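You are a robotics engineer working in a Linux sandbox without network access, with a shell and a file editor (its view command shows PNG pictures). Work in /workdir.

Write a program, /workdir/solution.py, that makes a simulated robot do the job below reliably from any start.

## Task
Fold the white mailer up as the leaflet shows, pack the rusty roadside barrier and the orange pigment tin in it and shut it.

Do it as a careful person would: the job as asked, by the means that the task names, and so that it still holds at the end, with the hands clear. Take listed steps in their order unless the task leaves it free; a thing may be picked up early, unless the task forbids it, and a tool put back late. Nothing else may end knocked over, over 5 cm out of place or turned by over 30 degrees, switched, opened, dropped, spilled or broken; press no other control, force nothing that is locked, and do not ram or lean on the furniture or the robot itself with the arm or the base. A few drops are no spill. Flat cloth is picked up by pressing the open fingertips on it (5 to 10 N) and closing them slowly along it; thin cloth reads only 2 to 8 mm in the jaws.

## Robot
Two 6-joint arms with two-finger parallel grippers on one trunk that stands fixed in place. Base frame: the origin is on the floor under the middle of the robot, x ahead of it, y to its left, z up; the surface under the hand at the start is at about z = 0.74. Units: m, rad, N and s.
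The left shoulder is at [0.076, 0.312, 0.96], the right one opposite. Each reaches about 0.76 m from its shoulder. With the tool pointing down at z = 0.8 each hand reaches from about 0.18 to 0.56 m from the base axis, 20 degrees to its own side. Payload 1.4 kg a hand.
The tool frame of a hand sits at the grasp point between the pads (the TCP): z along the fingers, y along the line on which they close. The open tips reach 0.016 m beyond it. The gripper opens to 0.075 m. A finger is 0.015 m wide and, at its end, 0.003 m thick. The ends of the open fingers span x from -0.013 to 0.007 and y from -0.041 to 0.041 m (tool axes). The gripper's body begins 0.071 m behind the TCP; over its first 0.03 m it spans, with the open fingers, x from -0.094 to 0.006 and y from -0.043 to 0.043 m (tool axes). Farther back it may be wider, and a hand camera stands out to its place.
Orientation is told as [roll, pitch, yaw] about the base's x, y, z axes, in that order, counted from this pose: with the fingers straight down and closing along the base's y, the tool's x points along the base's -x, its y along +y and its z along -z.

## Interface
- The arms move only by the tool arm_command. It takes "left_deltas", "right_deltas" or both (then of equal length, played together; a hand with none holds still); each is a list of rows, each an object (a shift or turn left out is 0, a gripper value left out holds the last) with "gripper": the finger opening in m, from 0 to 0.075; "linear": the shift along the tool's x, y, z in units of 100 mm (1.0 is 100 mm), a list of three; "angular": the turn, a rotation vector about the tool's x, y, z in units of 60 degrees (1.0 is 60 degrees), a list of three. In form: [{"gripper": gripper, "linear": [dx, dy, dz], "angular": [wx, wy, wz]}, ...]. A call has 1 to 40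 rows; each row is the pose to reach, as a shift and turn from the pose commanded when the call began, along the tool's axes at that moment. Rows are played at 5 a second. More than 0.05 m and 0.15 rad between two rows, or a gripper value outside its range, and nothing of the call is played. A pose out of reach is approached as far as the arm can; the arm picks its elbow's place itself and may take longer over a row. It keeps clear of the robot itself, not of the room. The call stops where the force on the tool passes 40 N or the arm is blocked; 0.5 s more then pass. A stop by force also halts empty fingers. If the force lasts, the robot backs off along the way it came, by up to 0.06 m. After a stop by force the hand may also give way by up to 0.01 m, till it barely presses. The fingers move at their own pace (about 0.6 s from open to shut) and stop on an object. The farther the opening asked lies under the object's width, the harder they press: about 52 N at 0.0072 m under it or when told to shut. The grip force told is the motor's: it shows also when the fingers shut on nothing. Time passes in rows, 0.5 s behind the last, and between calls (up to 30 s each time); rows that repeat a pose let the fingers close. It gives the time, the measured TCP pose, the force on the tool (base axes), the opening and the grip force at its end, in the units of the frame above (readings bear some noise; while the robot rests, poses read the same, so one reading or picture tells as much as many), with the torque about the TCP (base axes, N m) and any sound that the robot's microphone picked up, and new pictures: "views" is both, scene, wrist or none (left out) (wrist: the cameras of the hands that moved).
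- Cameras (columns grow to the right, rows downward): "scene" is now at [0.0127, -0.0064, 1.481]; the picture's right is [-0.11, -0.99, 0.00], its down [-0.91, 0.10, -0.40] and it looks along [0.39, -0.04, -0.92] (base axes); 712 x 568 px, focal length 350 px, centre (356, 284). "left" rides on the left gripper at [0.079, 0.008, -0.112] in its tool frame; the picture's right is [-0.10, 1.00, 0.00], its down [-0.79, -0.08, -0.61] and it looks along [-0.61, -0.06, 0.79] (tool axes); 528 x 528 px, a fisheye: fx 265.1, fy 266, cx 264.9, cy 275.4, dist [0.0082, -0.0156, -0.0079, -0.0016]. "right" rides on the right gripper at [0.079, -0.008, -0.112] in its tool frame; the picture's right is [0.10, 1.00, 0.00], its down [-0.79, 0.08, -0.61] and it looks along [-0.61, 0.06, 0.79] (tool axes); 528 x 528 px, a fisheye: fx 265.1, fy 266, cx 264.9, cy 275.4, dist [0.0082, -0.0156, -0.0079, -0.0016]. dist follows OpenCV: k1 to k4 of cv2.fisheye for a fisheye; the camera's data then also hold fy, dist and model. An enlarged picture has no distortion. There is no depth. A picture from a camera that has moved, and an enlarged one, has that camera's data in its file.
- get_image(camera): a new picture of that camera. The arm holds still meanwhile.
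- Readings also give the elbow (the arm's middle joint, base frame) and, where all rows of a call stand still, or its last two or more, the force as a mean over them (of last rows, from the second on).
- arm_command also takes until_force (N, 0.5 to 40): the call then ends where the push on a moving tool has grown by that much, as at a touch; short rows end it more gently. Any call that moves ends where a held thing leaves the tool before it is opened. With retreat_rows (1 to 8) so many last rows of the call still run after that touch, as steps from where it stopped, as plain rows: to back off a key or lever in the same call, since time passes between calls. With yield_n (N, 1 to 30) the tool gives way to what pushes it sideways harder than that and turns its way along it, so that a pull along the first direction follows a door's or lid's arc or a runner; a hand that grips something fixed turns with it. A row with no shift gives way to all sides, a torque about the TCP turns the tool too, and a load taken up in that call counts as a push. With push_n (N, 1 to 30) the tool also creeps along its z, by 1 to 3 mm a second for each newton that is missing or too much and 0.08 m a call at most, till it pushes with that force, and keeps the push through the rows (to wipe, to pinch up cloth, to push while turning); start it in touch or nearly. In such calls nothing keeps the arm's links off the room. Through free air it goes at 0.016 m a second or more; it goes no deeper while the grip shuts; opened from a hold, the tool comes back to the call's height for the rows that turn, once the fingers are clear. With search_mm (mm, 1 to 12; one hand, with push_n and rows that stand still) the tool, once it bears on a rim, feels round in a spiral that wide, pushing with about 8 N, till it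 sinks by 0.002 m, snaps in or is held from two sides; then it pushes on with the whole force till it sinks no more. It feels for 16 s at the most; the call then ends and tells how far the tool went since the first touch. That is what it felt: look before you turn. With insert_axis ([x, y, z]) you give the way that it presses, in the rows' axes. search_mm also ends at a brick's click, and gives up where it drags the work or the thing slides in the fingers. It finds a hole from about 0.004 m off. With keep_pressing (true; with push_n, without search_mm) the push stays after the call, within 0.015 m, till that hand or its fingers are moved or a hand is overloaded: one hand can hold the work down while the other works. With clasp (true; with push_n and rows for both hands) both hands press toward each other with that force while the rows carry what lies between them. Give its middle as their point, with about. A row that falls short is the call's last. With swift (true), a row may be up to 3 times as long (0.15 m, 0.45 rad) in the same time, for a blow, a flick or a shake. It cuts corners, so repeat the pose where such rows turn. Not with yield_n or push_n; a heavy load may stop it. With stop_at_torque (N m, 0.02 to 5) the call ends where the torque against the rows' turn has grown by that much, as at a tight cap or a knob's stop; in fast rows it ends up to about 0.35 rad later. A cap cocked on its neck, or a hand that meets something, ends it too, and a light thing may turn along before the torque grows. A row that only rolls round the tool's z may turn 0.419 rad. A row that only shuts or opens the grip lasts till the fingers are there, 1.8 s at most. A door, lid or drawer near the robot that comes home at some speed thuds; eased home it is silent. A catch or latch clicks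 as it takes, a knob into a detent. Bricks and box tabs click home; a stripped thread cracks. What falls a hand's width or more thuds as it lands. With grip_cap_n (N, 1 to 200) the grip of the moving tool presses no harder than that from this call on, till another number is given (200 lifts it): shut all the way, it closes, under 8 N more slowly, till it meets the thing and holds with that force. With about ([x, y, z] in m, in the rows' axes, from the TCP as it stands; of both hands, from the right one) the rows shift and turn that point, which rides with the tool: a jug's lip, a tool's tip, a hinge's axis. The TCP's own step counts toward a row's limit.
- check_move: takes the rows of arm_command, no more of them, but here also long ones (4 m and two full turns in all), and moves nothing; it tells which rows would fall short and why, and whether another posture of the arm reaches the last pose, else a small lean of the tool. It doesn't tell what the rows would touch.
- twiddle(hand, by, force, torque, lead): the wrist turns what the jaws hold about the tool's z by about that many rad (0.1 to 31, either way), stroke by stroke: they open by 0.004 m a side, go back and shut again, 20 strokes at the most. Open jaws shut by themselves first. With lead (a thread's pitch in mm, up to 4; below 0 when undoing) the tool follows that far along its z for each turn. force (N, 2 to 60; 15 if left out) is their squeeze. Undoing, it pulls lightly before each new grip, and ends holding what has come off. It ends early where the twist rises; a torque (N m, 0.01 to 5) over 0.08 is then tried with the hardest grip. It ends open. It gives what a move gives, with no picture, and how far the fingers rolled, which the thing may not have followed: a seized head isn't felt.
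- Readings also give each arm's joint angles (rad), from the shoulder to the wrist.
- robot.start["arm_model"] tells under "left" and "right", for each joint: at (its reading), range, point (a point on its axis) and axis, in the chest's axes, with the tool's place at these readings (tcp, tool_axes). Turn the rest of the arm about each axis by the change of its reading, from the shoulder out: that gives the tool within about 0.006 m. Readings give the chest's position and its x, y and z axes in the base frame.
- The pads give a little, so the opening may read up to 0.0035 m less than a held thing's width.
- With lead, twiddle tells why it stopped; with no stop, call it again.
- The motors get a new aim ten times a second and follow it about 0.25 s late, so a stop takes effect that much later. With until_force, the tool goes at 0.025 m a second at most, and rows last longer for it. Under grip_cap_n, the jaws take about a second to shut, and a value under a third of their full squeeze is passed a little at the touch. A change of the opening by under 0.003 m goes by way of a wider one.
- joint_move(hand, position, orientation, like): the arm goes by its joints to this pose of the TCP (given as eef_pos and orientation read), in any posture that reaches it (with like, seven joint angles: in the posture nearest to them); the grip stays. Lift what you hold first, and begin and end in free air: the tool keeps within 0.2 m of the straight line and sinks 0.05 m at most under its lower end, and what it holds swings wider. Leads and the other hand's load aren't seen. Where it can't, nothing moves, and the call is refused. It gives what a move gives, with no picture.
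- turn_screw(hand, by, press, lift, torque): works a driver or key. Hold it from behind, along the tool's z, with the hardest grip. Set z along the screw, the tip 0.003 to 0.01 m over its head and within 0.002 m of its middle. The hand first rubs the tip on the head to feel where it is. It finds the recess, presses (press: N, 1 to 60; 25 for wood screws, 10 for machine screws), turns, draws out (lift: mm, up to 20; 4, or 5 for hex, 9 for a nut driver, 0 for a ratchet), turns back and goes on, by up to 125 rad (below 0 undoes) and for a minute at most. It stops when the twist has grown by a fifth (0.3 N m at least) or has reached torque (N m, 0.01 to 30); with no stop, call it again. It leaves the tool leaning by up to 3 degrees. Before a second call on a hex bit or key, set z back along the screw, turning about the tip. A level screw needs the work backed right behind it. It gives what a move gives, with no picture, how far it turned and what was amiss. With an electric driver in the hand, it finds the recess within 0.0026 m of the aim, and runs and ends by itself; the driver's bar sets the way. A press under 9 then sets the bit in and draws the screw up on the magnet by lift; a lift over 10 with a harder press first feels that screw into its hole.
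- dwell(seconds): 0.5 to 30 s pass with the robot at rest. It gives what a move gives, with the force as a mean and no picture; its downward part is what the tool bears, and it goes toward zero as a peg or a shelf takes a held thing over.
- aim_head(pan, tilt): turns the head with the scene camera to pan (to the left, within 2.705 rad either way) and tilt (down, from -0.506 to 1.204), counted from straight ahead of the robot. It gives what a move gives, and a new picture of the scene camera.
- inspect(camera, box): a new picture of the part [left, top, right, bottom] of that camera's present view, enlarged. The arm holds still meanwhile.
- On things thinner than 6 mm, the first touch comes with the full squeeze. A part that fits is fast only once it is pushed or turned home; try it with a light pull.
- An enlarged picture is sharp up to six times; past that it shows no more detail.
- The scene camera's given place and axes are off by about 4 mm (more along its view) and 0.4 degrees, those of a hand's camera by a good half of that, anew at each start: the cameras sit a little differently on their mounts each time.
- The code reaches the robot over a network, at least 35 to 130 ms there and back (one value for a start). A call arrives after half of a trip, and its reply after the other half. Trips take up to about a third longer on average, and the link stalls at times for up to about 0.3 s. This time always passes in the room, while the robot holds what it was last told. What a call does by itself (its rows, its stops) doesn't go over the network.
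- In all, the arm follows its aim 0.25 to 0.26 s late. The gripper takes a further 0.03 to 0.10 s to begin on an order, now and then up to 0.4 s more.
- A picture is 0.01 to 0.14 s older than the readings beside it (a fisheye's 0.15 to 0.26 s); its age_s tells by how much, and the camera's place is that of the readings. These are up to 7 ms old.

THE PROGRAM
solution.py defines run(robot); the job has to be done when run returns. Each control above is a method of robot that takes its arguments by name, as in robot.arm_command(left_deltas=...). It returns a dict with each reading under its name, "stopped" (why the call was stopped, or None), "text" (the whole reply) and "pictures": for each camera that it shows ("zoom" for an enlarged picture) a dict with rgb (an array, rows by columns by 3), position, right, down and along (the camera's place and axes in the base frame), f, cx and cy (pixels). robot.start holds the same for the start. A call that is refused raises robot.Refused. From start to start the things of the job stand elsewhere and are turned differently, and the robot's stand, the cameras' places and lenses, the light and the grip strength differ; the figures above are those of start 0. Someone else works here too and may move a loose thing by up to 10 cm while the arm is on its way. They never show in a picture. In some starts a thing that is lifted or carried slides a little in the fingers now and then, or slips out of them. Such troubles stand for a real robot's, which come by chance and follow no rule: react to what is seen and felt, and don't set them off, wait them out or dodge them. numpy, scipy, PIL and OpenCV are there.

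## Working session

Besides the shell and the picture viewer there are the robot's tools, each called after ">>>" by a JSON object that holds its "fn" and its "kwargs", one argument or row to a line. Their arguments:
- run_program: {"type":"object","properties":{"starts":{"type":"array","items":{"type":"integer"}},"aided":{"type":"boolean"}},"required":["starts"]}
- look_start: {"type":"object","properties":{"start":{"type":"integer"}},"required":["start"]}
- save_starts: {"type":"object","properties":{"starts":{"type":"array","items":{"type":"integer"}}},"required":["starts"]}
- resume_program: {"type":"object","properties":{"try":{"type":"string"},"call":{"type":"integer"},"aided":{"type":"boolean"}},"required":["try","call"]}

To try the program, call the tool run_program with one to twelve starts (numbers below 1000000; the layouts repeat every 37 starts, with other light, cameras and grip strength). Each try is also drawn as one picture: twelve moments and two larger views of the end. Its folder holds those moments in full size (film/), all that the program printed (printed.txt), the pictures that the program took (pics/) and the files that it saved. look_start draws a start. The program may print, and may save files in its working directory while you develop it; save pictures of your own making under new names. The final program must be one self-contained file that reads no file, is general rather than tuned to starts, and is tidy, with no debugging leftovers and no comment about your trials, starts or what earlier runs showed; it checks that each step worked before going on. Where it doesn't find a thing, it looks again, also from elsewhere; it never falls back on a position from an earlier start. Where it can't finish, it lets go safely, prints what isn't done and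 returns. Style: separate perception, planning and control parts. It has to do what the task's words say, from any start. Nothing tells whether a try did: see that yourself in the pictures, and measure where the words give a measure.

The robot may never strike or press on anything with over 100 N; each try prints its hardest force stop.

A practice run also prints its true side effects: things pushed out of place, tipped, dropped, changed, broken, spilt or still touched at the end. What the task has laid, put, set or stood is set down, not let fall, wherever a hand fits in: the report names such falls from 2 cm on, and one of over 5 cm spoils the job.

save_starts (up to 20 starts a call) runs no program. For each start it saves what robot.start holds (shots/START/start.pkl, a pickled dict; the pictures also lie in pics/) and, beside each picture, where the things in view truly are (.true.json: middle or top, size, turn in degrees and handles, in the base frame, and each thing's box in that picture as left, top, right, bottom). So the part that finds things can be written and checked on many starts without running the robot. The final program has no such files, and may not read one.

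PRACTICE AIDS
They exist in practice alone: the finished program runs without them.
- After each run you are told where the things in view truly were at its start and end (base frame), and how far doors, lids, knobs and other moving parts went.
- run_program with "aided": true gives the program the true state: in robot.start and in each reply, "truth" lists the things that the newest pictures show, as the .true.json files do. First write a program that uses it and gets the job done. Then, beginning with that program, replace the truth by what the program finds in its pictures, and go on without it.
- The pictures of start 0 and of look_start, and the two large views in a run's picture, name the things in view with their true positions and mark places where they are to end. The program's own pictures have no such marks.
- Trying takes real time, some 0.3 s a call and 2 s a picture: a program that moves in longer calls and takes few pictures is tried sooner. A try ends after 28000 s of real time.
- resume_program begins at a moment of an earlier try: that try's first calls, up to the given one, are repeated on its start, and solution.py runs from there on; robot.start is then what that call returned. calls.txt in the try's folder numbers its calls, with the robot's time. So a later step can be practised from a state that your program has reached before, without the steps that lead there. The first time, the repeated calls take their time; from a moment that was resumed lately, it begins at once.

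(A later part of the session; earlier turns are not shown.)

```bash
cd /workdir; cat dev/skills.py dev/job.py dev/eyes.py dev/e21.py
```

```text
class Skills(Workplace):
    """The strokes as the hands play them."""

    def pinch(self, plan, name):
        hand, stroke, rest = plan.hand, self.approach(plan), self.mailer[name]
        self.hands.follow(hand, stroke["hover"])
        self.hands.settle(hand)
        self.hands.follow(hand, stroke["land"])
        stroke = plan(self.mailer, held=self.hands.squeeze(hand, 40, 12))
        tell(self, hand, "shut")
        self.hands.anchor(hand, stroke["tip"][0])
        for step in stroke["tip"]:
            step.opening = 40
        self.hands.follow(hand, stroke["tip"])
        tell(self, hand, "tipped")
        self.hands.follow(hand, stroke["leave"], grip_cap_n=200)
        self.mailer = stroke["leave"][-1].mailer
        self.look(hand, {name: (rest - 3, self.mailer[name] + 30)})

    def take(self, plan):
        """Grips a panel and leads it; gives the stroke, or None where the fingers shut on nothing."""
        hand, stroke = plan.hand, self.approach(plan)
        self.hands.follow(hand, stroke["reach"] + stroke["lead"][:1])
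        width = self.hands.squeeze(hand, 0)
        tell(self, hand, "gripped")
        for steps in ([stroke["lead"][i:i + 3] for i in range(1, len(stroke["lead"]), 3)] if EACH else [stroke["lead"][1:]]):
            self.hands.follow(hand, steps)
            tell(self, hand, "led")
        return stroke

    def bend(self, plan, *names):
        """Leads a panel in a grip, lets go and looks at these creases."""
        before, stroke = self.mailer, self.take(plan)
        self.hands.follow(plan.hand, stroke["leave"])
        self.mailer = stroke["leave"][-1].mailer
        self.look(plan.hand, {name: (min(before[name], self.mailer[name] - 25), self.mailer[name] + 15) for name in names})

    def plan_hold(self, hold_move, *moves, mailer=None):
        """Plans the other hand's hold so that it leaves room for these moves; gives the whole cost too."""
        tried, beside = [], None
        while len(tried) < 4 and all(cost > 12 for cost, _ in tried):
            state, steps, cost = mailer or self.mailer, [], 0.0
            for move in moves:
                plan = self.plan(move, mailer=state, beside=beside)
                steps, cost = steps + steps_of(plan(state)), cost + plan.cost
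                state = steps[-1].mailer
            hold = self.plan(hold_move(other(plan.hand), [step.mailer for step in steps[4:-3:3]]),
                             beside=self.planner.swept(plan.hand, steps))
            beside = self.planner.swept(hold.hand, hold(self.mailer)["stay"])
            tried.append((cost + hold.cost, hold))
        return min(tried, key=lambda pair: pair[0])

    def pin(self, hold):
        stroke = self.approach(hold)
        self.hands.follow(hold.hand, stroke["hover"] + stroke["land"])
        tell(self, hold.hand, "pinned")
        self.holding = hold.hand, stroke["leave"]

    def prop(self, hold):
        stroke = self.take(hold)
        self.hands.follow(hold.hand, stroke["stay"][:1])
        tell(self, hold.hand, "propped")
        self.holding, self.mailer = (hold.hand, stroke["leave"]), stroke["lead"][-1].mailer

    def let_go(self):
        if self.holding:
            self.hands.follow(*self.holding)
        self.holding = None

    def flatten(self, plan):
        hand, stroke = plan.hand, self.approach(plan)
        self.hands.follow(hand, stroke["reach"] + stroke["lead"][:1])
        self.hands.squeeze(hand, 0)
        self.hands.follow(hand, stroke["lead"][1:])
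        tell(self, hand, "upright")
        for steps in ([[s] for s in stroke["press"]] if EACH else [stroke["press"]]):
            self.hands.follow(hand, steps)
            tell(self, hand, "pressed")
        for steps in stroke["ease"][:2], stroke["ease"][2:]:
            self.hands.follow(hand, steps)
        self.hands.follow(hand, stroke["leave"])
        self.mailer = stroke["leave"][-1].mailer

    def roll(self, plan, side):
        """Rolls a side in and sees whether it stays."""
        hand, stroke = plan.hand, self.approach(plan)
        self.hands.follow(hand, stroke["reach"])
        steps = stroke["over"] + stroke["home"] + stroke["seat"]
        for part in ([[s] for s in steps] if EACH else [steps]):
            self.hands.follow(hand, part, grip_cap_n=25)
            tell(self, hand, "rolled")
        self.hands.squeeze(hand, 5, 8)
        tell(self, hand, "squeezed")
        snap(self, hand)
        self.hands.follow(hand, stroke["leave"], grip_cap_n=200)
        tell(self, hand, "off")
        self.mailer = stroke["leave"][-1].mailer
        wall, top, inner = (f"{side} {part}" for part in ("wall", "top", "inner"))
        self.look(hand, rival=(self.mailer.folded({wall: 45, top: 30, inner: 70}),
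                               {wall: (15, 70), top: (0, 60), inner: (40, 100)}))


HANDLES = ("front", "left inner", "right inner", "left back ear", "right back ear")
GRIPPABLE = 27


class Job(Skills):
    def achieve(self, what, done, act, tries=4):
        """Acts till the pictures show it done."""
        for _ in range(tries):
            if done():
                return
            try:
                act()
            except Astray:
                self.find_again()
        if not done():
            raise Stuck(what)

    def home(self):
        """Where the mailer is best worked on: beside the leaflet while it is flat, then between the hands."""
        x = max(0.38, self.room.near + 0.075)
        return np.array([x, 0.08, -90] if self.mailer["back"] > 38 else [x - 0.02, self.room.left - 0.27, -88])

    def handles(self):
        m = self.mailer
        return [name for name in HANDLES if m[name] > GRIPPABLE and m[name.split()[0] + " wall" if "inner" in name else "floor"] < 10]

    def slide_to(self, goal):
        def there():
            m = self.mailer
            return np.linalg.norm(m.origin[:2] - goal[:2]) < 0.012 and abs((m.yaw - goal[2] + 180) % 360 - 180) < 4

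        def slide():
            way = self.planner.slide_way(self.mailer, goal)
            if way is None:
                raise Stuck("the mailer has no free way to where the hands reach it")
            for count in (24, 17, 11, 6):
                plan = self.plan(*(slide_move(self.mailer, name, way[:count]) for name in self.handles()))
                if plan.cost < 40:
                    break
            self.bend(plan, *self.handles())
        self.achieve("the mailer can't be slid to where the hands reach it", there, slide, 6)

    def reach(self, *moves, good=15):
        """A plan for one of these moves; where the mailer lies badly for them, it is slid elsewhere first."""
        plan = self.plan(*moves)
        for _ in range(2):
            if plan.cost < good or not self.handles():
                break
            best = plan.cost - 5, None
            for pose in self.planner.places(self.mailer, self.home()):
                cost = self.plan(*moves, mailer=self.mailer.laid(*pose), rounds=3).cost
                best = min(best, (cost, pose), key=lambda pair: pair[0])
                if cost < good / 3:
                    break
            if best[1] is None or best[0] >= 100:
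                break
            self.slide_to(best[1])
            plan = self.plan(*moves)
        return plan

    def lift_edge(self, name):
        """Pinches a flat panel up till it rests high enough to be gripped."""
        self.achieve(f"the {name} doesn't come up", lambda: self.mailer[name] > GRIPPABLE,
                     lambda: self.pinch(self.reach(pinch_move(name)), name), 7)

    def lift_edges(self, names):
        """Those that the hands get at best come first."""
        while any(self.mailer[name] <= GRIPPABLE for name in names):
            self.lift_edge(min((name for name in names if self.mailer[name] <= GRIPPABLE),
                               key=lambda name: self.plan(pinch_move(name), rounds=3).cost))

    def fold_ear(self, ear, move):
        self.achieve(f"the {ear} doesn't stay in", lambda: self.mailer[ear] > 70,
                     lambda: self.bend(self.reach(move), ear, ear.split()[1]))

    def raise_back(self):
        """Lifts the back wall by an ear till it rests half way up."""
        def lift():
            angle = 66 if self.mailer["back"] < 15 else 95
            plan = self.reach(*(back_wall_move(side, angle) for side in HANDS), good=25)
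            self.bend(plan, "back", "left back ear", "right back ear")
        self.achieve("the back wall doesn't come up", lambda: self.mailer["back"] > 35, lift, 5)

    def stand_front(self):
        """Folds the front wall down over the floor, from where it springs back upright."""
        enough = iter((85, 84, 82, 78, 75))

        def flatten():
            _, hold = min((self.plan_hold(side_pin_move, flatten_move(hand)) for hand in HANDS), key=lambda pair: pair[0])
            self.pin(hold)
            plan = self.plan(flatten_move(other(hold.hand)))
            self.flatten(plan)
            self.let_go()
            self.look(plan.hand, {"front": (55, 105), "left front ear": (-55, 5), "right front ear": (-55, 5)})
        self.achieve("the front wall doesn't stay up", lambda: self.mailer["front"] > next(enough), flatten)

    def roll_in(self, side):
        """The other hand holds the mailer down, and the back wall upright while no side does."""
        wall, inner = side + " wall", side + " inner"

        def roll():
            lifts = [side_move(side)] if self.mailer[wall] < 15 else []
            if self.mailer["back"] < 84 and not self.holding:
                self.prop(self.plan_hold(prop_move, *lifts, roll_move(side), mailer=self.mailer.folded({"back": 91}))[1])
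            elif not self.holding:
                self.pin(self.plan_hold(pin_move, *lifts, roll_move(side))[1])
            if lifts:
                self.bend(self.plan(*lifts), wall, inner, "back")
            else:
                self.roll(self.plan(roll_move(side)), side)
        self.achieve(f"the {wall} doesn't lock", lambda: self.mailer[wall] > 80, roll, 5)
        self.let_go()


ON_TABLE = np.array([0.006, 0.006, 0.0, 0.0, 0.0, 0.04])
LOOSE = np.array([0.015, 0.015, 0.0, 0.0, 0.0, 0.08])
CUT_AT_START = np.zeros(len(PANELS))


def camera_pose(kin, q, errors, seat):
    """Where a hand camera is at these read angles; errors are the joints' offsets and the mount's shift and turn."""
    p, R = kin.forward(q + errors[:6] + kin.sag(q))[:2]
    R_seat = R @ cv2.Rodrigues(errors[9:12])[0]
    return p + R @ errors[6:9] + R_seat @ seat[0], R_seat @ seat[1]


class Eyes:
    """Takes pictures and places their cameras by what is known of their errors."""

    def __init__(self, robot, hands):
        self.robot, self.hands = robot, hands
        self.seats, self.errors, self.head, self.head_error = {}, {}, None, np.zeros(6)
        for hand in HANDS:
            view, (p, R) = View(robot.start["pictures"][hand]), hands[hand].pose
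            self.seats[hand], self.errors[hand] = ((view.position - p) @ R, R.T @ view.R), np.zeros(12)

    def mask_arms(self, view):
        mask = np.zeros(view.blocked.shape, np.uint8)
        for arm in self.hands.arms.values():
            balls = arm_balls(arm.kin, arm.angles(), arm.width)
            sight = balls - view.position
            shown = (unit(sight) @ view.R[:, 2] > 0.15) & (np.linalg.norm(sight, axis=1) > RADII + 0.045)
            centres = view.project(balls)
            sizes = view.focal[0] * (RADII + 0.002) / np.maximum(sight @ view.R[:, 2], 0.02)
            if view.dist is not None:
                sizes = view.focal[0] * (RADII + 0.002) / np.linalg.norm(sight, axis=1)
            for centre, size in zip(centres[shown], sizes[shown]):
                cv2.circle(mask, np.round(centre).astype(int).tolist(), int(size), 1, -1)
        dark = cv2.blur(view.rgb.max(2), (5, 5)) < 0.28 * np.percentile(view.rgb.max(2), 90)
        view.blocked = cv2.dilate(mask | dark, np.ones((3, 3))) > 0
        return view

    def raw(self, hand):
        """A picture of a hand's camera as given, and the arm's read angles that go with it."""
        view = View(self.robot.get_image(camera=hand)["pictures"][hand])
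        R = view.R @ self.seats[hand][1].T
        return view, self.hands[hand].kin.inverse(view.position - R @ self.seats[hand][0], R)[0]

    def placed(self, hand, view, q):
        arm = self.hands[hand]
        view.position, view.R = camera_pose(arm.kin, q - arm.kin.FLEX * arm.torque, self.errors[hand], self.seats[hand])
        view.hub = view.position - view.R @ self.seats[hand][1].T @ self.seats[hand][0]
        view.spread = np.array([0.0015, 0.0015, 0.0015, 0.006, 0.006, 0.006])
        return self.mask_arms(view)

    def wrist(self, hand):
        return self.placed(hand, *self.raw(hand))

    def corrected(self, picture):
        view = View(picture)
        view.nudge(self.head_error)
        view.spread = np.array([0.0015, 0.0015, 0.0015, 0.0015, 0.0015, 0.002])
        return self.mask_arms(view)

    def scene(self, pan=None, tilt=None):
        reply = self.robot.get_image(camera="scene") if pan is None else self.robot.aim_head(pan=pan, tilt=tilt)
        self.head = self.corrected(reply["pictures"]["scene"])
        return self.head

    def close_up(self, points, margin=15):
        """The part of the scene camera's view round these points, enlarged."""
        pixels = self.head.project(points)
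        size = np.array(self.head.rgb.shape[1::-1])
        half = min(((np.ptp(pixels, axis=0) + 2 * margin) / size).max(), 1.0) * size / 2
        centre = np.clip((pixels.min(0) + pixels.max(0)) / 2, half, size - half)
        box = np.round(np.r_[centre - half, centre + half]).astype(int).tolist()
        return self.corrected(self.robot.inspect(camera="scene", box=box)["pictures"]["zoom"])

    def learn_mount(self, hand, view, q):
        arm = self.hands[hand]
        error = mount_error(view, *arm.kin.forward(q)[:2], arm.width * MM)
        if error is not None:
            self.errors[hand][6:9] = error
        return error

    def sight(self, hand, view, q, mailer):
        """Where a hand camera is in the mailer's axes, or None if it doesn't show the mailer well."""
        self.placed(hand, view, q).spread = np.array([0.01, 0.01, 0.01, 0.06, 0.06, 0.06])
        _, agreed, expected = fit_mailer(mailer, [view], np.zeros(6), CUT_AT_START, reaches=(36, 30, 20, 12, 8, 5, 3, 3))
        if agreed.sum() < max(90, 0.6 * expected.sum()):
            return None
        return hand, q, (view.position - mailer.origin) @ mailer.R, mailer.R.T @ view.R

    def calibrate(self, sights, mailer, mounts):
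        """Finds the joints' offsets, the mounts' errors and the mailer's place that explain these sights."""
        spread = np.r_[[0.015] * 3, [0.08] * 3, 0.0006, 0.0006, 0.002, [0.005] * 3]
        prior = np.r_[np.concatenate([np.r_[np.zeros(6), mounts[hand], np.zeros(3)] for hand in HANDS]), 0, 0, 0]

        def moved(x):
            return mailer.laid(*(mailer.origin[:2] + x[24:26]), mailer.yaw + np.degrees(x[26]))

        def misses(x):
            blank, rows = moved(x), [(x - prior) / np.r_[spread, spread, 0.01, 0.01, 0.04]]
            for hand, q, position, R in sights:
                seat, errors = self.seats[hand], x[12 * HANDS.index(hand):][:12]
                p_model, R_model = camera_pose(self.hands[hand].kin, q, errors, seat)
                to_tcp = -seat[1].T @ seat[0]
                rows.append((p_model + R_model @ to_tcp - blank.origin - blank.R @ (position + R @ to_tcp)) / 0.0012)
                rows.append(rotvec(R_model @ (blank.R @ R).T) / 0.006)
            return np.concatenate(rows)
        x = least_squares(misses, prior, loss="soft_l1", x_scale=0.01).x
        for i, hand in enumerate(HANDS):
            self.errors[hand] = x[12 * i:12 * i + 12]
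            self.hands[hand].reoffset(self.errors[hand][:6])
        return moved(x)

    def calibrate_head(self, mailer):
        view = self.close_up(rim_of(mailer))
        position, R = view.position, view.R
        view.spread = np.array([0.004, 0.004, 0.006, 0.007, 0.007, 0.007])
        _, agreed, expected = fit_mailer(mailer, [view], np.zeros(6), CUT_AT_START)
        if agreed.sum() > 0.5 * expected.sum():
            turn = view.R @ R.T @ cv2.Rodrigues(self.head_error[3:])[0]
            self.head_error = np.r_[self.head_error[:3] + view.position - position, rotvec(turn)]

    def track(self, mailer, views, unsure, pose_spread=ON_TABLE):
        """The mailer as these views show it, and the share of its edges that agree.

        unsure gives for some creases the angles between which they are searched.
        """
        loose = CARRIED_BY[:, [INDEX[name] for name in unsure]].any(1)
        angle_spread = np.where(mailer.angles != 0, 0.06, 0.01)
        cameras = [(v.position, v.R, v.hub) for v in views]
        mailer = fit_mailer(mailer, views, pose_spread, angle_spread / 2, ~loose)[0]
        for name, (low, high) in unsure.items():
            tried = np.arange(low, high + 1, 1.5)
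            scores = [agreement(mailer.folded({name: a}), views, CARRIED_BY[:, INDEX[name]])
                      - abs(a - mailer[name]) / 15 for a in tried]
            mailer = mailer.folded({name: tried[np.argmax(scores)]})
            angle_spread[INDEX[name]] = 0.06
        for view, camera in zip(views, cameras):
            view.position, view.R, view.hub = camera
        return fit_mailer(mailer, views, pose_spread, angle_spread, reaches=(10, 8, 5, 3, 3))
EACH=True
def run(robot):
    stages(robot,Job,[('lfe',0),('rroll',lambda J:J.roll_in('right')),('lroll',lambda J:J.roll_in('left')),('end',lambda J:(J.park('left'),J.park('right'),J.look()))])
```

```bash
cd /workdir; cat dev/vision.py dev/dbg.py; cat last.sh mkd.sh pm.sh
```

```text
class View:
    """One picture with its camera."""

    def __init__(self, picture):
        self.rgb = np.asarray(picture["rgb"])
        self.position = np.array(picture["position"], float)
        u, _, vt = np.linalg.svd(np.column_stack([picture[k] for k in ("right", "down", "along")]))
        self.R = u @ vt
        self.focal = np.array([picture["f"], picture.get("fy", picture["f"])])
        self.centre = np.array([picture["cx"], picture["cy"]])
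        self.dist = picture["dist"] if picture.get("model") == "fisheye" else None
        self.bright = np.log(cv2.GaussianBlur(self.rgb[..., 2].astype(np.float32), (0, 0), 0.7) + 12)
        self.blocked = np.zeros(self.rgb.shape[:2], bool)
        self.spread = np.r_[[0.004] * 3, [0.007] * 3]
        self.hub = self.position.copy()

    def bend(self, angle):
        return angle * (1 + sum(k * angle ** (2 * i + 2) for i, k in enumerate(self.dist)))

    def project(self, points):
        c = (points - self.position) @ self.R
        if self.dist is None:
            return self.centre + self.focal * c[..., :2] / np.maximum(c[..., 2:], 1e-4)
        r = np.maximum(np.linalg.norm(c[..., :2], axis=-1, keepdims=True), 1e-9)
        return self.centre + self.focal * c[..., :2] / r * self.bend(np.minimum(np.arctan2(r, c[..., 2:]), 1.45))

    def rays(self, pixels):
        d = (np.asarray(pixels, float) - self.centre) / self.focal
        if self.dist is not None:
            r = np.maximum(np.linalg.norm(d, axis=-1, keepdims=True), 1e-9)
            table = np.linspace(0, 1.3, 200)
            d = d / r * np.tan(np.interp(r, self.bend(table), table))
        return np.concatenate([d, np.ones_like(d[..., :1])], -1) @ self.R.T

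    def on_plane(self, pixels, z):
        d = self.rays(pixels)
        return self.position + d * (z - self.position[2]) / d[..., 2:]

    def sample(self, image, pixels):
        pixels = pixels.astype(np.float32)
        return cv2.remap(image, pixels[..., 0], pixels[..., 1], cv2.INTER_LINEAR, borderMode=cv2.BORDER_REPLICATE)

    def sees(self, pixels):
        i = np.round(pixels).astype(int)
        ok = ((i >= 2) & (i < np.array(self.rgb.shape[1::-1]) - 2)).all(-1)
        ok[ok] = ~self.blocked[i[ok][:, 1], i[ok][:, 0]]
        return ok

    def nudge(self, step):
        turn = cv2.Rodrigues(step[3:])[0]
        self.position = self.hub + step[:3] + turn @ (self.position - self.hub)
        self.hub = self.hub + step[:3]
        self.R = turn @ self.R


def edge_samples(spacing=0.004):
    """Points along all cut edges: their panel, place, direction and the way out of the card."""
    rows = []
    for i, p in enumerate(PANELS):
        for cut in p.cuts:
            for a, b in zip(cut[:-1], cut[1:]):
                length = np.linalg.norm(b - a)
                count = int(round(length / spacing))
                if length < 0.005:
                    continue
                along = (b - a) / length
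                out = np.array([along[1], -along[0]])
                if p.holds(((a + b) / 2 + out * 0.0015)[None])[0]:
                    out = -out
                rows += [(i, *(a + (b - a) * (k + 0.5) / count), 0, *along, 0, *out, 0) for k in range(count)]
    rows = np.array(rows)
    return rows[:, 0].astype(int), rows[:, 1:4], rows[:, 4:7], rows[:, 7:10]


EDGES = edge_samples()


def card_along(frames, eye, points, skip):
    """Whether a panel lies in front of each point, and whether one lies behind it."""
    before, behind = np.zeros((2, len(points)), bool)
    distance = np.linalg.norm(points - eye, axis=1)
    for i, (p, (R, t)) in enumerate(zip(PANELS, frames)):
        e, d = (eye - t) @ R, (points - eye) @ R / distance[:, None]
        slope = np.where(np.abs(d[:, 2]) < 1e-6, 1e-6, d[:, 2])
        for face in (-CARD / 2, CARD / 2):
            reach = (face - e[2]) / slope
            hit = (reach > 0) & (skip != i) & p.holds(e[:2] + d[:, :2] * np.clip(reach, 0, 3)[:, None])
            before |= hit & (reach < distance - 0.001)
            behind |= hit & (reach >= distance - 0.001)
    return before, behind


def outline_in(view, frames, counted=None):
    """The rims of the white faces that this view shows against something darker."""
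    panel, place, along, out = EDGES if counted is None else (v[counted[EDGES[0]]] for v in EDGES)
    R, t = (np.array(v)[panel] for v in zip(*frames))
    place, along, out = (np.einsum("nij,nj->ni", R, v) for v in (place, along, out))
    place = place + t
    sight = view.position - place
    sight /= np.linalg.norm(sight, axis=1, keepdims=True)
    facing = np.sum(R[:, :, 2] * sight, 1)
    place = place + R[:, :, 2] * np.sign(facing)[:, None] * CARD / 2
    pixel = view.project(place)
    tangent = view.project(place + along * 0.001) - pixel
    normal = tangent[:, ::-1] * [1, -1] / np.maximum(np.linalg.norm(tangent, axis=1, keepdims=True), 1e-9)
    face_width = np.sum((view.project(place + out * 0.001) - pixel) * normal, 1)
    cut_width = np.sum((view.project(place - R[:, :, 2] * np.sign(facing)[:, None] * CARD) - pixel) * normal, 1)
    edge_on = (np.abs(facing) <= 0.1) & (np.sum(sight * out, 1) > 0.3) & (np.abs(cut_width) > 1.5)
    sense = np.sign(np.where(edge_on, cut_width, face_width))
    normal, cut_width = normal * sense[:, None], cut_width * sense
    before, behind = card_along(frames, view.position, place + out * 0.002, panel)
    hidden = card_along(frames, view.position, place - out * 0.002, panel)[0]
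    ok = view.sees(pixel) & ~before & ~hidden & (~behind | (cut_width > 1.0)) & ((np.abs(facing) > 0.1) | edge_on)
    ok &= (sight @ view.R[:, 2] < -0.3) & (np.linalg.norm(tangent, axis=1) > 0.15)
    return panel[ok], place[ok], pixel[ok], normal[ok]


def find_edges(view, pixel, normal, reach):
    """How far along each normal the picture steps from white to darker, and whether it does."""
    steps = np.arange(-reach - 2, reach + 2.1, 1.0)
    line = pixel[:, None] + normal[:, None] * steps[:, None]
    profile = view.sample(view.bright, line)
    drop = np.exp(profile[:, :-2]) - np.exp(profile[:, 2:])
    drop /= np.exp(profile).max(1, keepdims=True)
    drop[~view.sees(line[:, 1:-1] + 2 * normal[:, None]) | ~view.sees(line[:, 1:-1] - 2 * normal[:, None])] = 0
    peak = (drop[:, 1:-1] >= drop[:, :-2]) & (drop[:, 1:-1] >= drop[:, 2:])
    score = np.where(peak, np.minimum(drop[:, 1:-1], 0.22), 0) * np.exp(-0.5 * (steps[2:-2] / reach) ** 2)
    best = score.argmax(1) + 1
    a, b, c = (drop[np.arange(len(best)), best + k] for k in (-1, 0, 1))
    offset = steps[best + 1] + np.clip(0.5 * (a - c) / np.minimum(a - 2 * b + c, -1e-6), -0.5, 0.5)
    return offset, b > 0.08


def agreement(mailer, views, counted):
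    """By how many points the edges found where the counted panels should show outweigh those missed."""
    total = 0.0
    for view in views:
        panel, _, pixel, normal = outline_in(view, mailer.frames, counted)
        if len(panel):
            offset, found = find_edges(view, pixel, normal, 4)
            total += np.sum(found * np.exp(-0.5 * (offset / 2.5) ** 2) - 0.3)
    return total


def fit_mailer(mailer, views, pose_spread, angle_spread, counted=None, reaches=(30, 20, 12, 8, 5, 3, 3)):
    """Moves the mailer, its creases and the cameras, each within its spread, till the outlines agree.

    Gives the mailer, and for each panel how many points of its edges agree and how many should show.
    """
    count = 6 + len(PANELS)
    spread = np.concatenate([pose_spread, angle_spread] + [v.spread for v in views]) + 1e-7
    moved = np.zeros(len(spread))
    for reach in reaches:
        hinges = np.array([R @ p.pivot + t for p, (R, t) in zip(PANELS, mailer.frames)])
        axes = np.array([R @ p.axis for p, (R, t) in zip(PANELS, mailer.frames)])
        rows, offsets, owners, expected = [], [], [], np.zeros(len(PANELS))
        for k, view in enumerate(views):
            panel, place, pixel, normal = outline_in(view, mailer.frames, counted)
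            if not len(panel):
                continue
            expected += np.bincount(panel, minlength=len(PANELS))
            offset, found = find_edges(view, pixel, normal, reach)
            panel, place, pixel, normal, offset = (v[found] for v in (panel, place, pixel, normal, offset))
            pull = np.stack([np.sum((view.project(place + d * 1e-4) - pixel) * normal, 1) for d in np.eye(3)], 1) * 1e4
            J = np.zeros((len(panel), len(spread)))
            J[:, :6] = np.hstack([pull, np.cross(place - mailer.origin, pull)])
            J[:, 6:count] = np.sum(np.cross(axes, place[:, None] - hinges) * pull[:, None], 2) * CARRIED_BY[panel]
            J[:, count + 6 * k:count + 6 * k + 6] = -np.hstack([pull, np.cross(place - view.hub, pull)])
            rows.append(J * spread)
            offsets.append(offset)
            owners.append(panel)
        if not rows:
            return mailer, expected, expected
        J, offset, panel = np.vstack(rows), np.concatenate(offsets), np.concatenate(owners)
        step = np.zeros(len(spread))
        noise = 1.0 + reach / 3
        for scale in reach * np.array([1.0, 0.5, 0.3, 0.2, 0.2]):
            weight = 1 / (1 + ((offset - J @ step) / scale) ** 2) / noise ** 2
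            step = np.linalg.solve(J.T @ (J * weight[:, None]) + np.eye(len(spread)), J.T @ (weight * offset) - moved)
        moved += step
        miss = np.abs(offset - J @ step)
        step = step * spread
        mailer = Mailer(mailer.origin + step[:3], cv2.Rodrigues(step[3:6])[0] @ mailer.R, mailer.angles + step[6:count])
        for k, view in enumerate(views):
            view.nudge(step[count + 6 * k:count + 6 * k + 6])
    return mailer, np.bincount(panel[miss < 1.5], minlength=len(PANELS)), expected


def find_fingertip(view, guess):
    """The pixel of a dark fingertip's end before a bright ground."""
    fine = 6
    grid = np.stack(np.meshgrid(np.arange(-20, 20, 1 / fine), np.arange(-16, 24, 1 / fine)), -1)
    patch = view.sample(view.rgb[..., 0].astype(np.float32), guess + grid)
    level = (np.percentile(patch, 3) + np.median(patch[:10 * fine])) / 2
    labels = cv2.connectedComponents((patch < level).astype(np.uint8))[1]
    if not labels[-1].any():
        return None
    rows, columns = np.nonzero(labels == np.bincount(labels[-1][labels[-1] > 0]).argmax())
    end = rows < rows.min() + 4 * fine
    if rows.min() == 0 or not 10 < end.sum() / fine ** 2 < 36:
        return None
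    return guess + [columns[end].mean() / fine - 20, rows.min() / fine - 16]


def mount_error(view, p, R, opening):
    """How far a hand camera sits from its given place, in tool axes, by where it sees the fingertips."""
    tips = p + np.array([[0.0056, s * (opening / 2 + 0.00185), 0.016] for s in (-1, 1)]) @ R.T
    guess = view.project(tips)
    seen = [find_fingertip(view, g) for g in guess]
    if any(s is None for s in seen):
        return None
    shift = np.zeros(3)
    for _ in range(3):
        now = view.project(tips - R @ shift)
        J = np.stack([(view.project(tips - R @ (shift + d * 1e-4)) - now).ravel() for d in np.eye(3)], 1) * 1e4
        miss = (np.array(seen) - now).ravel()
        shift += np.linalg.lstsq(J, miss, rcond=None)[0]
    return shift - [0, 0, 0.0025] if np.abs(miss).max() < 1.2 and np.linalg.norm(shift) < 0.015 else None

np.set_printoptions(precision=3, suppress=True, linewidth=220)
import builtins, pickle, os, time, sys, traceback
from PIL import Image
_log=open('log.txt','w')
def print(*a,**k): builtins.print(*a,**k,file=_log,flush=True)
TR={}
def short(n): return n[13:].replace('outer wall','wall').replace('wall top','top').replace('inner wall','inner').replace('lid wing','wing').replace('tuck flap','flap').replace('front wall','front').replace('back wall','back')
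def ab(n): return n.replace('left ','L').replace('right ','R').replace('front ear','fe').replace('back ear','be').replace(' ','')
class Spy:
    def __init__(s,robot,n=0): s.r=robot; s.n=n; s.start=robot.start; s.Refused=robot.Refused; s.fresh={}; s.t=0; s.upd(robot.start)
    def upd(s,r):
        s.t=r.get('time',s.t)
        for t in r.get('truth',[]):
            k=short(t['name']) if 'now' in t else t['name']; TR[k]=t['now'] if 'now' in t else t; s.fresh[k]=s.n
    def __getattr__(s,name):
        f=getattr(s.r,name)
        def call(**k):
            r=f(**k); s.n+=1; s.upd(r); open('texts.txt','a').write(f'#{s.n} {name} '+str({a:(len(b) if isinstance(b,list) else b) for a,b in k.items()})+'\n'+str(r.get('text'))+'\n')
            if r.get('stopped'): print(f'   !! call {s.n} stopped:',r['stopped'])
            if 'out of reach' in r.get('text',''): print(f'   !! call {s.n}',[l for l in r['text'].split('\n') if 'out of reach' in l][0][45:])
            if 'heard' in r.get('text',''): print(f'   ~~ call {s.n}',r['text'][r['text'].index('heard'):].split('\n')[0])
            return r
        return call
SPY=None
def truth_line(m=None):
    out=[f"{ab(k)}={TR[k]:.0f}{'' if SPY.fresh[k]==SPY.n else '?'}" for k in INDEX if k in TR and abs(TR[k])>1.5]
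    t=TR.get('white mailer')
    if t: out.append(f"@{t['centre'][0]*1000:.0f},{t['centre'][1]*1000:.0f},{t['yaw']:.0f}"+(f" z{t['centre'][2]*1000-741:.0f} tilt{t['tilt']}" if t['tilt'] or t['centre'][2]>0.7425 else ''))
    return ' '.join(out)
def est_line(m): return ' '.join(f"{ab(k)}={m[k]:.0f}" for k in INDEX if abs(m[k])>3.5)+f" @{m.origin[0]*1000:.0f},{m.origin[1]*1000:.0f},{m.yaw:.0f}"
def diff_line(m):
    t=TR.get('white mailer')
    if not t: return ''
    return 'true: '+' '.join(f"{ab(k)}={TR[k]:.0f}" for k in INDEX if k in TR and SPY.fresh[k]>=SPY.n-1 and abs(TR[k]-m[k])>3.5)+' '+truth_line().split('@')[-1]
LAST={}
def changes():
    out=[f"{ab(k)}={TR[k]:.0f}" for k in INDEX if k in TR and abs(TR[k]-LAST.get(k,0))>1.5]
    LAST.update({k:TR[k] for k in INDEX if k in TR and abs(TR[k]-LAST.get(k,0))>1.5})
    return ' '.join(out)+' @'+truth_line().split('@')[-1]
def overlay(view,m):
    im=view.rgb.copy(); im[view.blocked]=im[view.blocked]*0.6+[0,0,60]
    panel,place,pix,nor=outline_in(view,m.frames)
    if len(pix):
      off,f=find_edges(view,pix,nor,3)
      for p,o,ff in zip(pix,off,f): cv2.circle(im,tuple(np.round(p*16).astype(int).tolist()),16,(0,200,0) if ff and abs(o)<1.5 else (255,0,0),-1,cv2.LINE_AA,4)
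    return im
def tell(J,h,tag):
    a=J.hands[h]; m=J.mailer; R=a.kin.forward(a.angles())[1]
    loc=lambda p:np.round((p-m.origin)@m.R*1000).astype(int).tolist()
    e=(a.place()-a.kin.forward(a.target)[0]-a.shift)@m.R*1000
    print(f"  [{SPY.n}] {tag} {h[0].upper()} tip{loc(a.place(TIP))} err{np.round(e).astype(int).tolist()} w={a.width:.1f} F{np.round(a.force@m.R).astype(int).tolist()} |",changes())
def snap(J,h=None,scene=True):
    if h: J.eyes.wrist(h)
    if scene: J.eyes.close_up(rim_of(J.mailer))
def instrument(cls):
    track=Eyes.track
    def track2(s,m,views,*aa):
        pickle.dump((m,[{**v.__dict__,'bright':None} for v in views],aa,{k:TR[k] for k in TR if SPY.fresh[k]>=SPY.n-2}),open(f'look{SPY.n:03}.pkl','wb'))
        r=m2,ag,ex=track(s,m,views,*aa); ims=[overlay(v,m2) for v in views]; H=max(i.shape[0] for i in ims)
        Image.fromarray(np.hstack([np.pad(i,((0,H-i.shape[0]),(0,0),(0,0))) for i in ims])).save(f'ov{SPY.n:03}.jpg',quality=88)
        print(f"  [{SPY.n}] look {ag.sum():.0f}/{ex.sum():.0f}",est_line(m2),'|',diff_line(m2))
        return r
    Eyes.track=track2
    fa=cls.find_again
    def fa2(s): print('  !! ASTRAY',traceback.format_exc().strip().split('\n')[-3].strip()[-60:]); return fa(s)
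    cls.find_again=fa2
    choose=Planner.choose
    def choose2(s,hand,build,ranges,*a,**k):
        c,v=choose(s,hand,build,ranges,*a,**k)
        s.count=getattr(s,'count',0)+1
        return c,v
    Planner.choose=choose2
    app=cls.approach
    def app2(s,plan):
        print(f"  plan({s.planner.count}) {plan.move.what} {plan.hand[0].upper()} {plan.cost:.1f}",' '.join(f'{k}={x:.0f}' for k,x in plan.values.items())); s.planner.count=0
        return app(s,plan)
    cls.approach=app2
def checkpoint(J,name):
    r=J.hands.robot; rep=J.hands.reply; J.hands.robot=J.eyes.robot=None; J.hands.reply={k:v for k,v in rep.items() if k!='pictures'}
    pickle.dump((J,SPY.n,dict(TR)),open(f'cp_{name}.pkl','wb')); J.hands.robot=J.eyes.robot=r
    print(f'== {name} call {SPY.n} t={SPY.t:.0f} real={time.time()-T0:.0f}')
T0=time.time()
def begin(robot,cls):
    """new job, or the one of /workdir/resume.txt when resumed"""
    global SPY
    if robot.start.get('time',0)>0.5:
        path=open('/workdir/resume.txt').read().strip(); J,n,tr=pickle.load(open(path,'rb'))
        SPY=Spy(robot,n); TR.update(tr); SPY.fresh={k:0 for k in TR}; J.hands.robot=J.eyes.robot=SPY; J.__class__=cls; J.__dict__.setdefault('unsure',{}); J.hands.__dict__.setdefault('clicks',0)
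        return J,path.split('cp_')[-1][:-4]
    SPY=Spy(robot); return cls(SPY),None
def stages(robot,cls,todo,until=None):
    register(); instrument(cls); J,done=begin(robot,cls); names=[n for n,_ in todo]
    try:
        for n,f in todo[names.index(done)+1 if done else 0:]:
            print('>>',n); f(J); checkpoint(J,n)
            if n==until: break
    except Exception: print(traceback.format_exc()[-900:])
def register():
    import types
    m=types.ModuleType('sol'); sys.modules['sol']=m; mine=Mailer.__module__
    for k,v in list(globals().items()):
        if isinstance(v,type) and v.__module__==mine: v.__module__='sol'; setattr(m,k,v)
def cal(J):
    s=J.calibrate(); print(len(s),'sights',[(h,np.degrees(J.eyes.errors[h][:6]).round(1),(J.eyes.errors[h][6:9]*1000).round(1)) for h in HANDS],J.eyes.head_error*1000)
    J.look()
def sur(J):
    J.survey(); r=J.room; print(np.round([r.near,r.far,r.right,r.left],3),est_line(J.mailer),{k:(b.centre.round(3).tolist(),round(np.degrees(b.yaw))) for k,b in J.room.blocks.items()})
EACH=False
#!/bin/bash
# last.sh [width] [tail]
cd /workdir; n=$(ls runs | tail -1 | cut -c1-3); for d in runs/${n}_*; do echo "### $d"; cat $d/log.txt $d/printed.txt | cut -c1-${1:-240} | tail -n ${2:-200}; done
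./mk.sh core model vision survey plan strokes moves ctrl eyes work skills job dbg "$@"
#!/bin/bash
cd /workdir; rm -f pics/m.png; d=$(ls -d runs/* | tail -1); python3 dev/mont.py pics/m.png ${1:-4} ${2:-400} $(ls $d/pics/*.png | grep -v /000_ | grep -E "${3:-png}")
```

```bash
cd /workdir; ./last.sh 220 70; ls runs/042_start2 runs/042_start2/film
```

```text
### runs/042_start2
>> rroll
  plan(3) the left back ear L 8.3 along=-5 out=26 pitch=32 flip=-1
  [318] look 238/269 front=87 back=35 Lfe=80 Lbe=75 Linner=48 Rfe=81 Rbe=75 Rinner=45 @403,75,-81 | true: Linner=44 400,77,-81
  [320] gripped L tip[-99, 81, 49] err[-4, 4, 5] w=1.9 F[-2, -2, 2] | front=87 back=35 Lfe=80 Lbe=88 Linner=44 Rfe=81 Rbe=75 Rinner=42 @399,82,-80 z4 tilt3
  [321] led L tip[-99, 43, 51] err[-3, 0, 7] w=2.2 F[-1, 0, 12] | back=75 @396,83,-81
  [322] led L tip[-98, 40, 44] err[-2, 6, 6] w=2.2 F[0, 4, 8] | back=91 Lbe=94 @401,86,-85
   !! call 323 stopped: stopped in row 2 (left hand): the arm was blocked; the commanded pose is now the measured one
  [323] propped L tip[-96, 45, 50] err[0, 0, 0] w=1.9 F[2, 2, 1] |  @407,85,-85 z5 tilt3
  plan(1) the right inner R 0.5 along=-15 out=34 pitch=28 flip=0
  [325] look 210/348 front=84 back=93 Lfe=80 Lbe=88 Linner=47 Rfe=81 Rbe=74 Rinner=46 @403,78,-85 | true: Lbe=93 Ltop=1 Linner=44 Rtop=1 405,85,-84 z2 tilt1
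  [327] gripped R tip[193, -8, 37] err[4, 7, 6] w=2.2 F[3, 1, 0] | Lbe=92 Rtop=2 Rinner=55 @406,84,-83 z1 tilt1
  [328] led R tip[168, -8, 45] err[-1, 7, 8] w=2.2 F[3, -4, 5] | Rtop=4 Rinner=87 @405,85,-83
  [329] led R tip[158, -10, 51] err[-2, 5, 0] w=2.2 F[2, -2, -2] | Rwall=3 Rtop=8 Rinner=91 @404,85,-84
  [330] led R tip[152, -15, 71] err[2, 1, -3] w=1.9 F[7, -6, -3] | back=90 Lbe=94 Lwall=2 Rwall=12 Rinner=82 @402,85,-85 z4 tilt2
  [331] led R tip[132, -17, 90] err[7, -2, -5] w=1.9 F[1, 0, -2] | back=87 Rbe=80 Rwall=33 Rinner=71 @400,89,-85 z4 tilt1
  [332] led R tip[149, -15, 86] err[-1, 0, 1] w=1.9 F[-2, 2, 0] | Rtop=3 Rinner=55 @400,91,-84
  [333] led R tip[165, -13, 73] err[1, 2, 0] w=1.9 F[-4, 3, -1] | Rbe=76 Rwall=23 @401,90,-84
  [336] look 441/589 front=85 back=85 Lfe=80 Lbe=88 Linner=47 Rfe=80 Rbe=75 Rwall=18 Rinner=52 @402,86,-85 | true: Lbe=94 Ltop=1 Rtop=1 401,90,-84
  plan(1) the right roll R 0.0 along=-28 pitch=31 tilt=45
  [338] look 118/294 front=85 back=85 Lfe=80 Lbe=88 Linner=47 Rfe=80 Rbe=73 Rwall=20 Rinner=53 @400,81,-86 | true: Lbe=94 Ltop=1 Linner=44 Rinner=49 401,90,-84
  !! ASTRAY File "solution.py", line 1514, in look
  [344] look 102/325 front=104 back=66 Lfe=64 Lbe=73 Linner=49 Rfe=90 Rbe=96 Rinner=61 @386,96,102 | true: Linner=44 398,88,-83
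  [345] look 252/413 front=85 back=61 Lfe=77 Lbe=100 Linner=47 Rfe=80 Rbe=94 Rwall=17 Rinner=52 @399,85,-84 | true: Ltop=1 398,88,-83
  [346] look 55/282 front=97 back=100 Lfe=74 Lbe=88 Linner=63 Rfe=79 Rbe=75 Rwall=-4 Rinner=55 @502,81,49 | true: Ltop=1 Linner=44 398,88,-83
  plan(2) the left back ear L 0.1 along=-5 out=35 pitch=51 flip=-1
  [348] look 147/294 front=85 back=58 Lfe=78 Lbe=100 Linner=48 Rfe=80 Rbe=93 Rwall=17 Rinner=52 @400,86,-84 | true: back=43 Lbe=76 Linner=44 Rbe=76 398,88,-83
  [350] gripped L tip[-95, 51, 51] err[1, -1, -1] w=0.0 F[2, 2, -1] | front=85 back=43 Lbe=72 Lwall=0 Rwall=17 Rtop=1 Rinner=49 @398,88,-83
  [351] led L tip[-126, -23, 7] err[-28, -46, -29] w=0.0 F[2, 3, 0] | Lbe=65 @398,88,-83
  [352] propped L tip[-127, -23, 7] err[-29, -45, -29] w=0.0 F[2, 2, 2] |  @397,88,-83
  plan(1) the right roll R 0.0 along=14 pitch=40 tilt=45
  [354] look 60/257 front=87 back=95 Lfe=78 Lbe=88 Linner=48 Rfe=80 Rbe=93 Rwall=17 Rinner=52 @404,76,-88 | true: back=43 Lbe=65 Linner=44 Rbe=76 Rtop=1 397,89,-83
  !! ASTRAY File "solution.py", line 1514, in look
  [360] look 92/339 front=89 back=71 Lfe=82 Lbe=69 Linner=45 Rfe=95 Rbe=104 Rwall=21 Rinner=51 @392,96,101 | true:  399,87,-83
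  [361] look 241/422 front=85 back=73 Lfe=81 Lbe=101 Linner=49 Rfe=79 Rbe=94 Rwall=16 Rinner=51 @400,85,-84 | true: Ltop=1 Linner=44 399,87,-83
  [362] look 51/273 front=97 back=99 Lfe=75 Lbe=88 Linner=36 Rfe=79 Rbe=93 Rwall=17 Rinner=55 @501,81,51 | true: Ltop=1 Linner=44 399,87,-83
  plan(2) the left back ear L 0.1 along=-5 out=40 pitch=54 flip=-1
  [364] look 172/314 front=85 back=75 Lfe=79 Lbe=101 Linner=49 Rfe=78 Rbe=93 Rwall=16 Rinner=52 @400,84,-84 | true: back=43 Lbe=65 Ltop=1 Linner=44 Rbe=76 399,87,-83
  [366] gripped L tip[-96, 31, 48] err[1, -2, -1] w=0.0 F[1, 2, -1] |  @399,87,-83
  [367] led L tip[-125, -25, 7] err[-27, -42, -29] w=0.0 F[0, 3, 2] |  @399,87,-83
  [368] propped L tip[-127, -27, 5] err[-29, -44, -31] w=0.0 F[-1, -1, 1] |  @399,87,-83
  plan(1) the right roll R 0.0 along=-4 pitch=39 tilt=45
  [370] look 62/280 front=86 back=93 Lfe=79 Lbe=88 Lwall=-4 Linner=48 Rfe=78 Rbe=93 Rwall=15 Rinner=52 @398,81,-84 | true: back=43 Lbe=65 Lwall=-0 Ltop=1 Linner=44 Rbe=76 Rinner=48 399,87,-83
  !! ASTRAY File "solution.py", line 1514, in look
  [376] look 64/247 front=85 back=93 Lfe=74 Lbe=88 Linner=51 Rfe=77 Rbe=92 Rinner=55 @388,90,104 | true: Ltop=1 Linner=43 400,85,-83
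  [377] look 230/415 front=85 back=109 Lfe=82 Lbe=82 Ltop=-4 Linner=51 Rfe=78 Rbe=96 Rwall=16 Rinner=50 @401,84,-83 | true: Ltop=1 Linner=43 400,85,-83
  [378] look 56/267 front=99 back=95 Lfe=78 Lbe=88 Linner=60 Rfe=77 Rbe=92 Rwall=11 Rinner=53 @504,77,51 | true: Ltop=1 Linner=43 400,85,-83
  plan(8) the floor L 132.3 x=46 y=50 lean_x=-35 lean_y=22 roll=123
('lroll',lambda J:J.roll_in('left')),('end',lambda J:(J.park('left'),J.park('right'),J.look()))])
                                                  ~~~~~~~~~^^^^^^^^^
  File "solution.py", line 1790, in roll_in
    self.achieve(f"the {wall} doesn't lock", lambda: self.mailer[wall] > 80, roll, 5)
    ~~~~~~~~~~~~^^^^^^^^^^^^^^^^^^^^^^^^^^^^^^^^^^^^^^^^^^^^^^^^^^^^^^^^^^^^^^^^^^^^^
  File "solution.py", line 1691, in achieve
    act()
    ~~~^^
  File "solution.py", line 1785, in roll
    self.pin(self.plan_hold(pin_move, *lifts, roll_move(side))[1])
    ~~~~~~~~^^^^^^^^^^^^^^^^^^^^^^^^^^^^^^^^^^^^^^^^^^^^^^^^^^^^^^
  File "solution.py", line 1631, in pin
    stroke = self.approach(hold)
  File "solution.py", line 1868, in app2
    return app(s,plan)
  File "solution.py", line 1567, in approach
    raise Stuck(f"no hand can get at {plan.move.what}")
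sol.Stuck: no hand can get at the floor

runs/042_start2:
calls.txt
film
film.png
log.txt
look318.pkl
look325.pkl
look336.pkl
look338.pkl
look344.pkl
look345.pkl
look346.pkl
look348.pkl
look354.pkl
look360.pkl
look361.pkl
look362.pkl
look364.pkl
look370.pkl
look376.pkl
look377.pkl
look378.pkl
ov318.jpg
ov325.jpg
ov336.jpg
ov338.jpg
ov344.jpg
ov345.jpg
ov346.jpg
ov348.jpg
ov354.jpg
ov360.jpg
ov361.jpg
ov362.jpg
ov364.jpg
ov370.jpg
ov376.jpg
ov377.jpg
ov378.jpg
pics
printed.txt
solution.py
texts.txt

runs/042_start2/film:
00_741s.png
01_741s.png
02_780s.png
03_780s.png
04_804s.png
05_804s.png
06_848s.png
07_848s.png
08_888s.png
09_888s.png
10_891s.png
11_891s.png
```

```bash
cd /workdir; sed -n '/^#322/,/^#324/p' runs/042_start2/texts.txt | cut -c1-400; grep -n "^ *32[0-4]" runs/042_start2/calls.txt | cut -c1-600
```

```text
#322 arm_command {'left_deltas': 4}
time: 760.2
left_eef_pos: [0.4104, 0.1804, 0.7858]
left_orientation: [0.035, -1.061, 0.115]
left_force: [4.0, 0.9, 8.3]
left_wrist_torque: [-0.35, -0.33, 0.03]
left_grip_width: 0.0022
left_finger_force: 55.8
left_joint angles: [0.548, 0.489, 0.0, 2.637, -0.923, 2.171, 0.372]
left_elbow: [0.1831, 0.2248, 1.193]
right_eef_pos: [0.1763, -0.5498, 1.0028]
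right_orientation: [0.028, -0.028, -0.878]
right_force: [0.1, -0.4, 0.1]
right_wrist_torque: [-0.03, -0.01, 0.02]
right_grip_width: 0.0748
right_finger_force: 0.0
right_joint angles: [-1.117, 0.161, 0.0, 1.557, 1.403, 1.538, -0.241]
right_elbow: [0.087, -0.356, 1.221]
left joints allow a turn about the tool's z of: [1.92, -1.745]
chest position: [0.0, 0.0002, 0.9599]
chest axes: [[1.0, 0.0, 0.0001], [0.0, 1.0, 0.0], [-0.0001, 0.0, 1.0]]
head pan, tilt: [-0.002, 1.15]
stops so far: 1, the hardest at 40 N
#323 arm_command {'left_deltas': 2}
time: 761.7
left_eef_pos: [0.4193, 0.178, 0.7954]
left_orientation: [-0.046, -1.11, 0.204]
left_force: [2.3, -1.4, 0.6]
left_wrist_torque: [0.0, 0.01, 0.02]
left_grip_width: 0.0019
left_finger_force: 56.1
left_joint angles: [0.546, 0.49, 0.0, 2.634, -0.979, 2.185, 0.38]
left_elbow: [0.1831, 0.2248, 1.193]
right_eef_pos: [0.1765, -0.5499, 1.0027]
right_orientation: [0.028, -0.028, -0.876]
right_force: [0.2, 0.5, 1.0]
right_wrist_torque: [-0.01, 0.01, 0.01]
right_grip_width: 0.0748
right_finger_force: 0.0
right_joint angles: [-1.117, 0.161, 0.0, 1.557, 1.401, 1.538, -0.241]
right_elbow: [0.087, -0.356, 1.221]
left joints allow a turn about the tool's z of: [2.443, -1.745]
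chest position: [0.0001, 0.0002, 0.9599]
chest axes: [[1.0, 0.0, 0.0], [0.0, 1.0, 0.0], [0.0, 0.0, 1.0]]
head pan, tilt: [-0.002, 1.15]
stops so far: 2, the hardest at 40 N
stopped in row 2 (left hand): the arm was blocked; the commanded pose is now the measured one
#324 arm_command {'right_deltas': 19}
320:320 755.2 s arm_command
321:321 758.8 s arm_command
322:322 760.2 s arm_command
323:323 761.7 s arm_command
324:324 767.7 s arm_command
```

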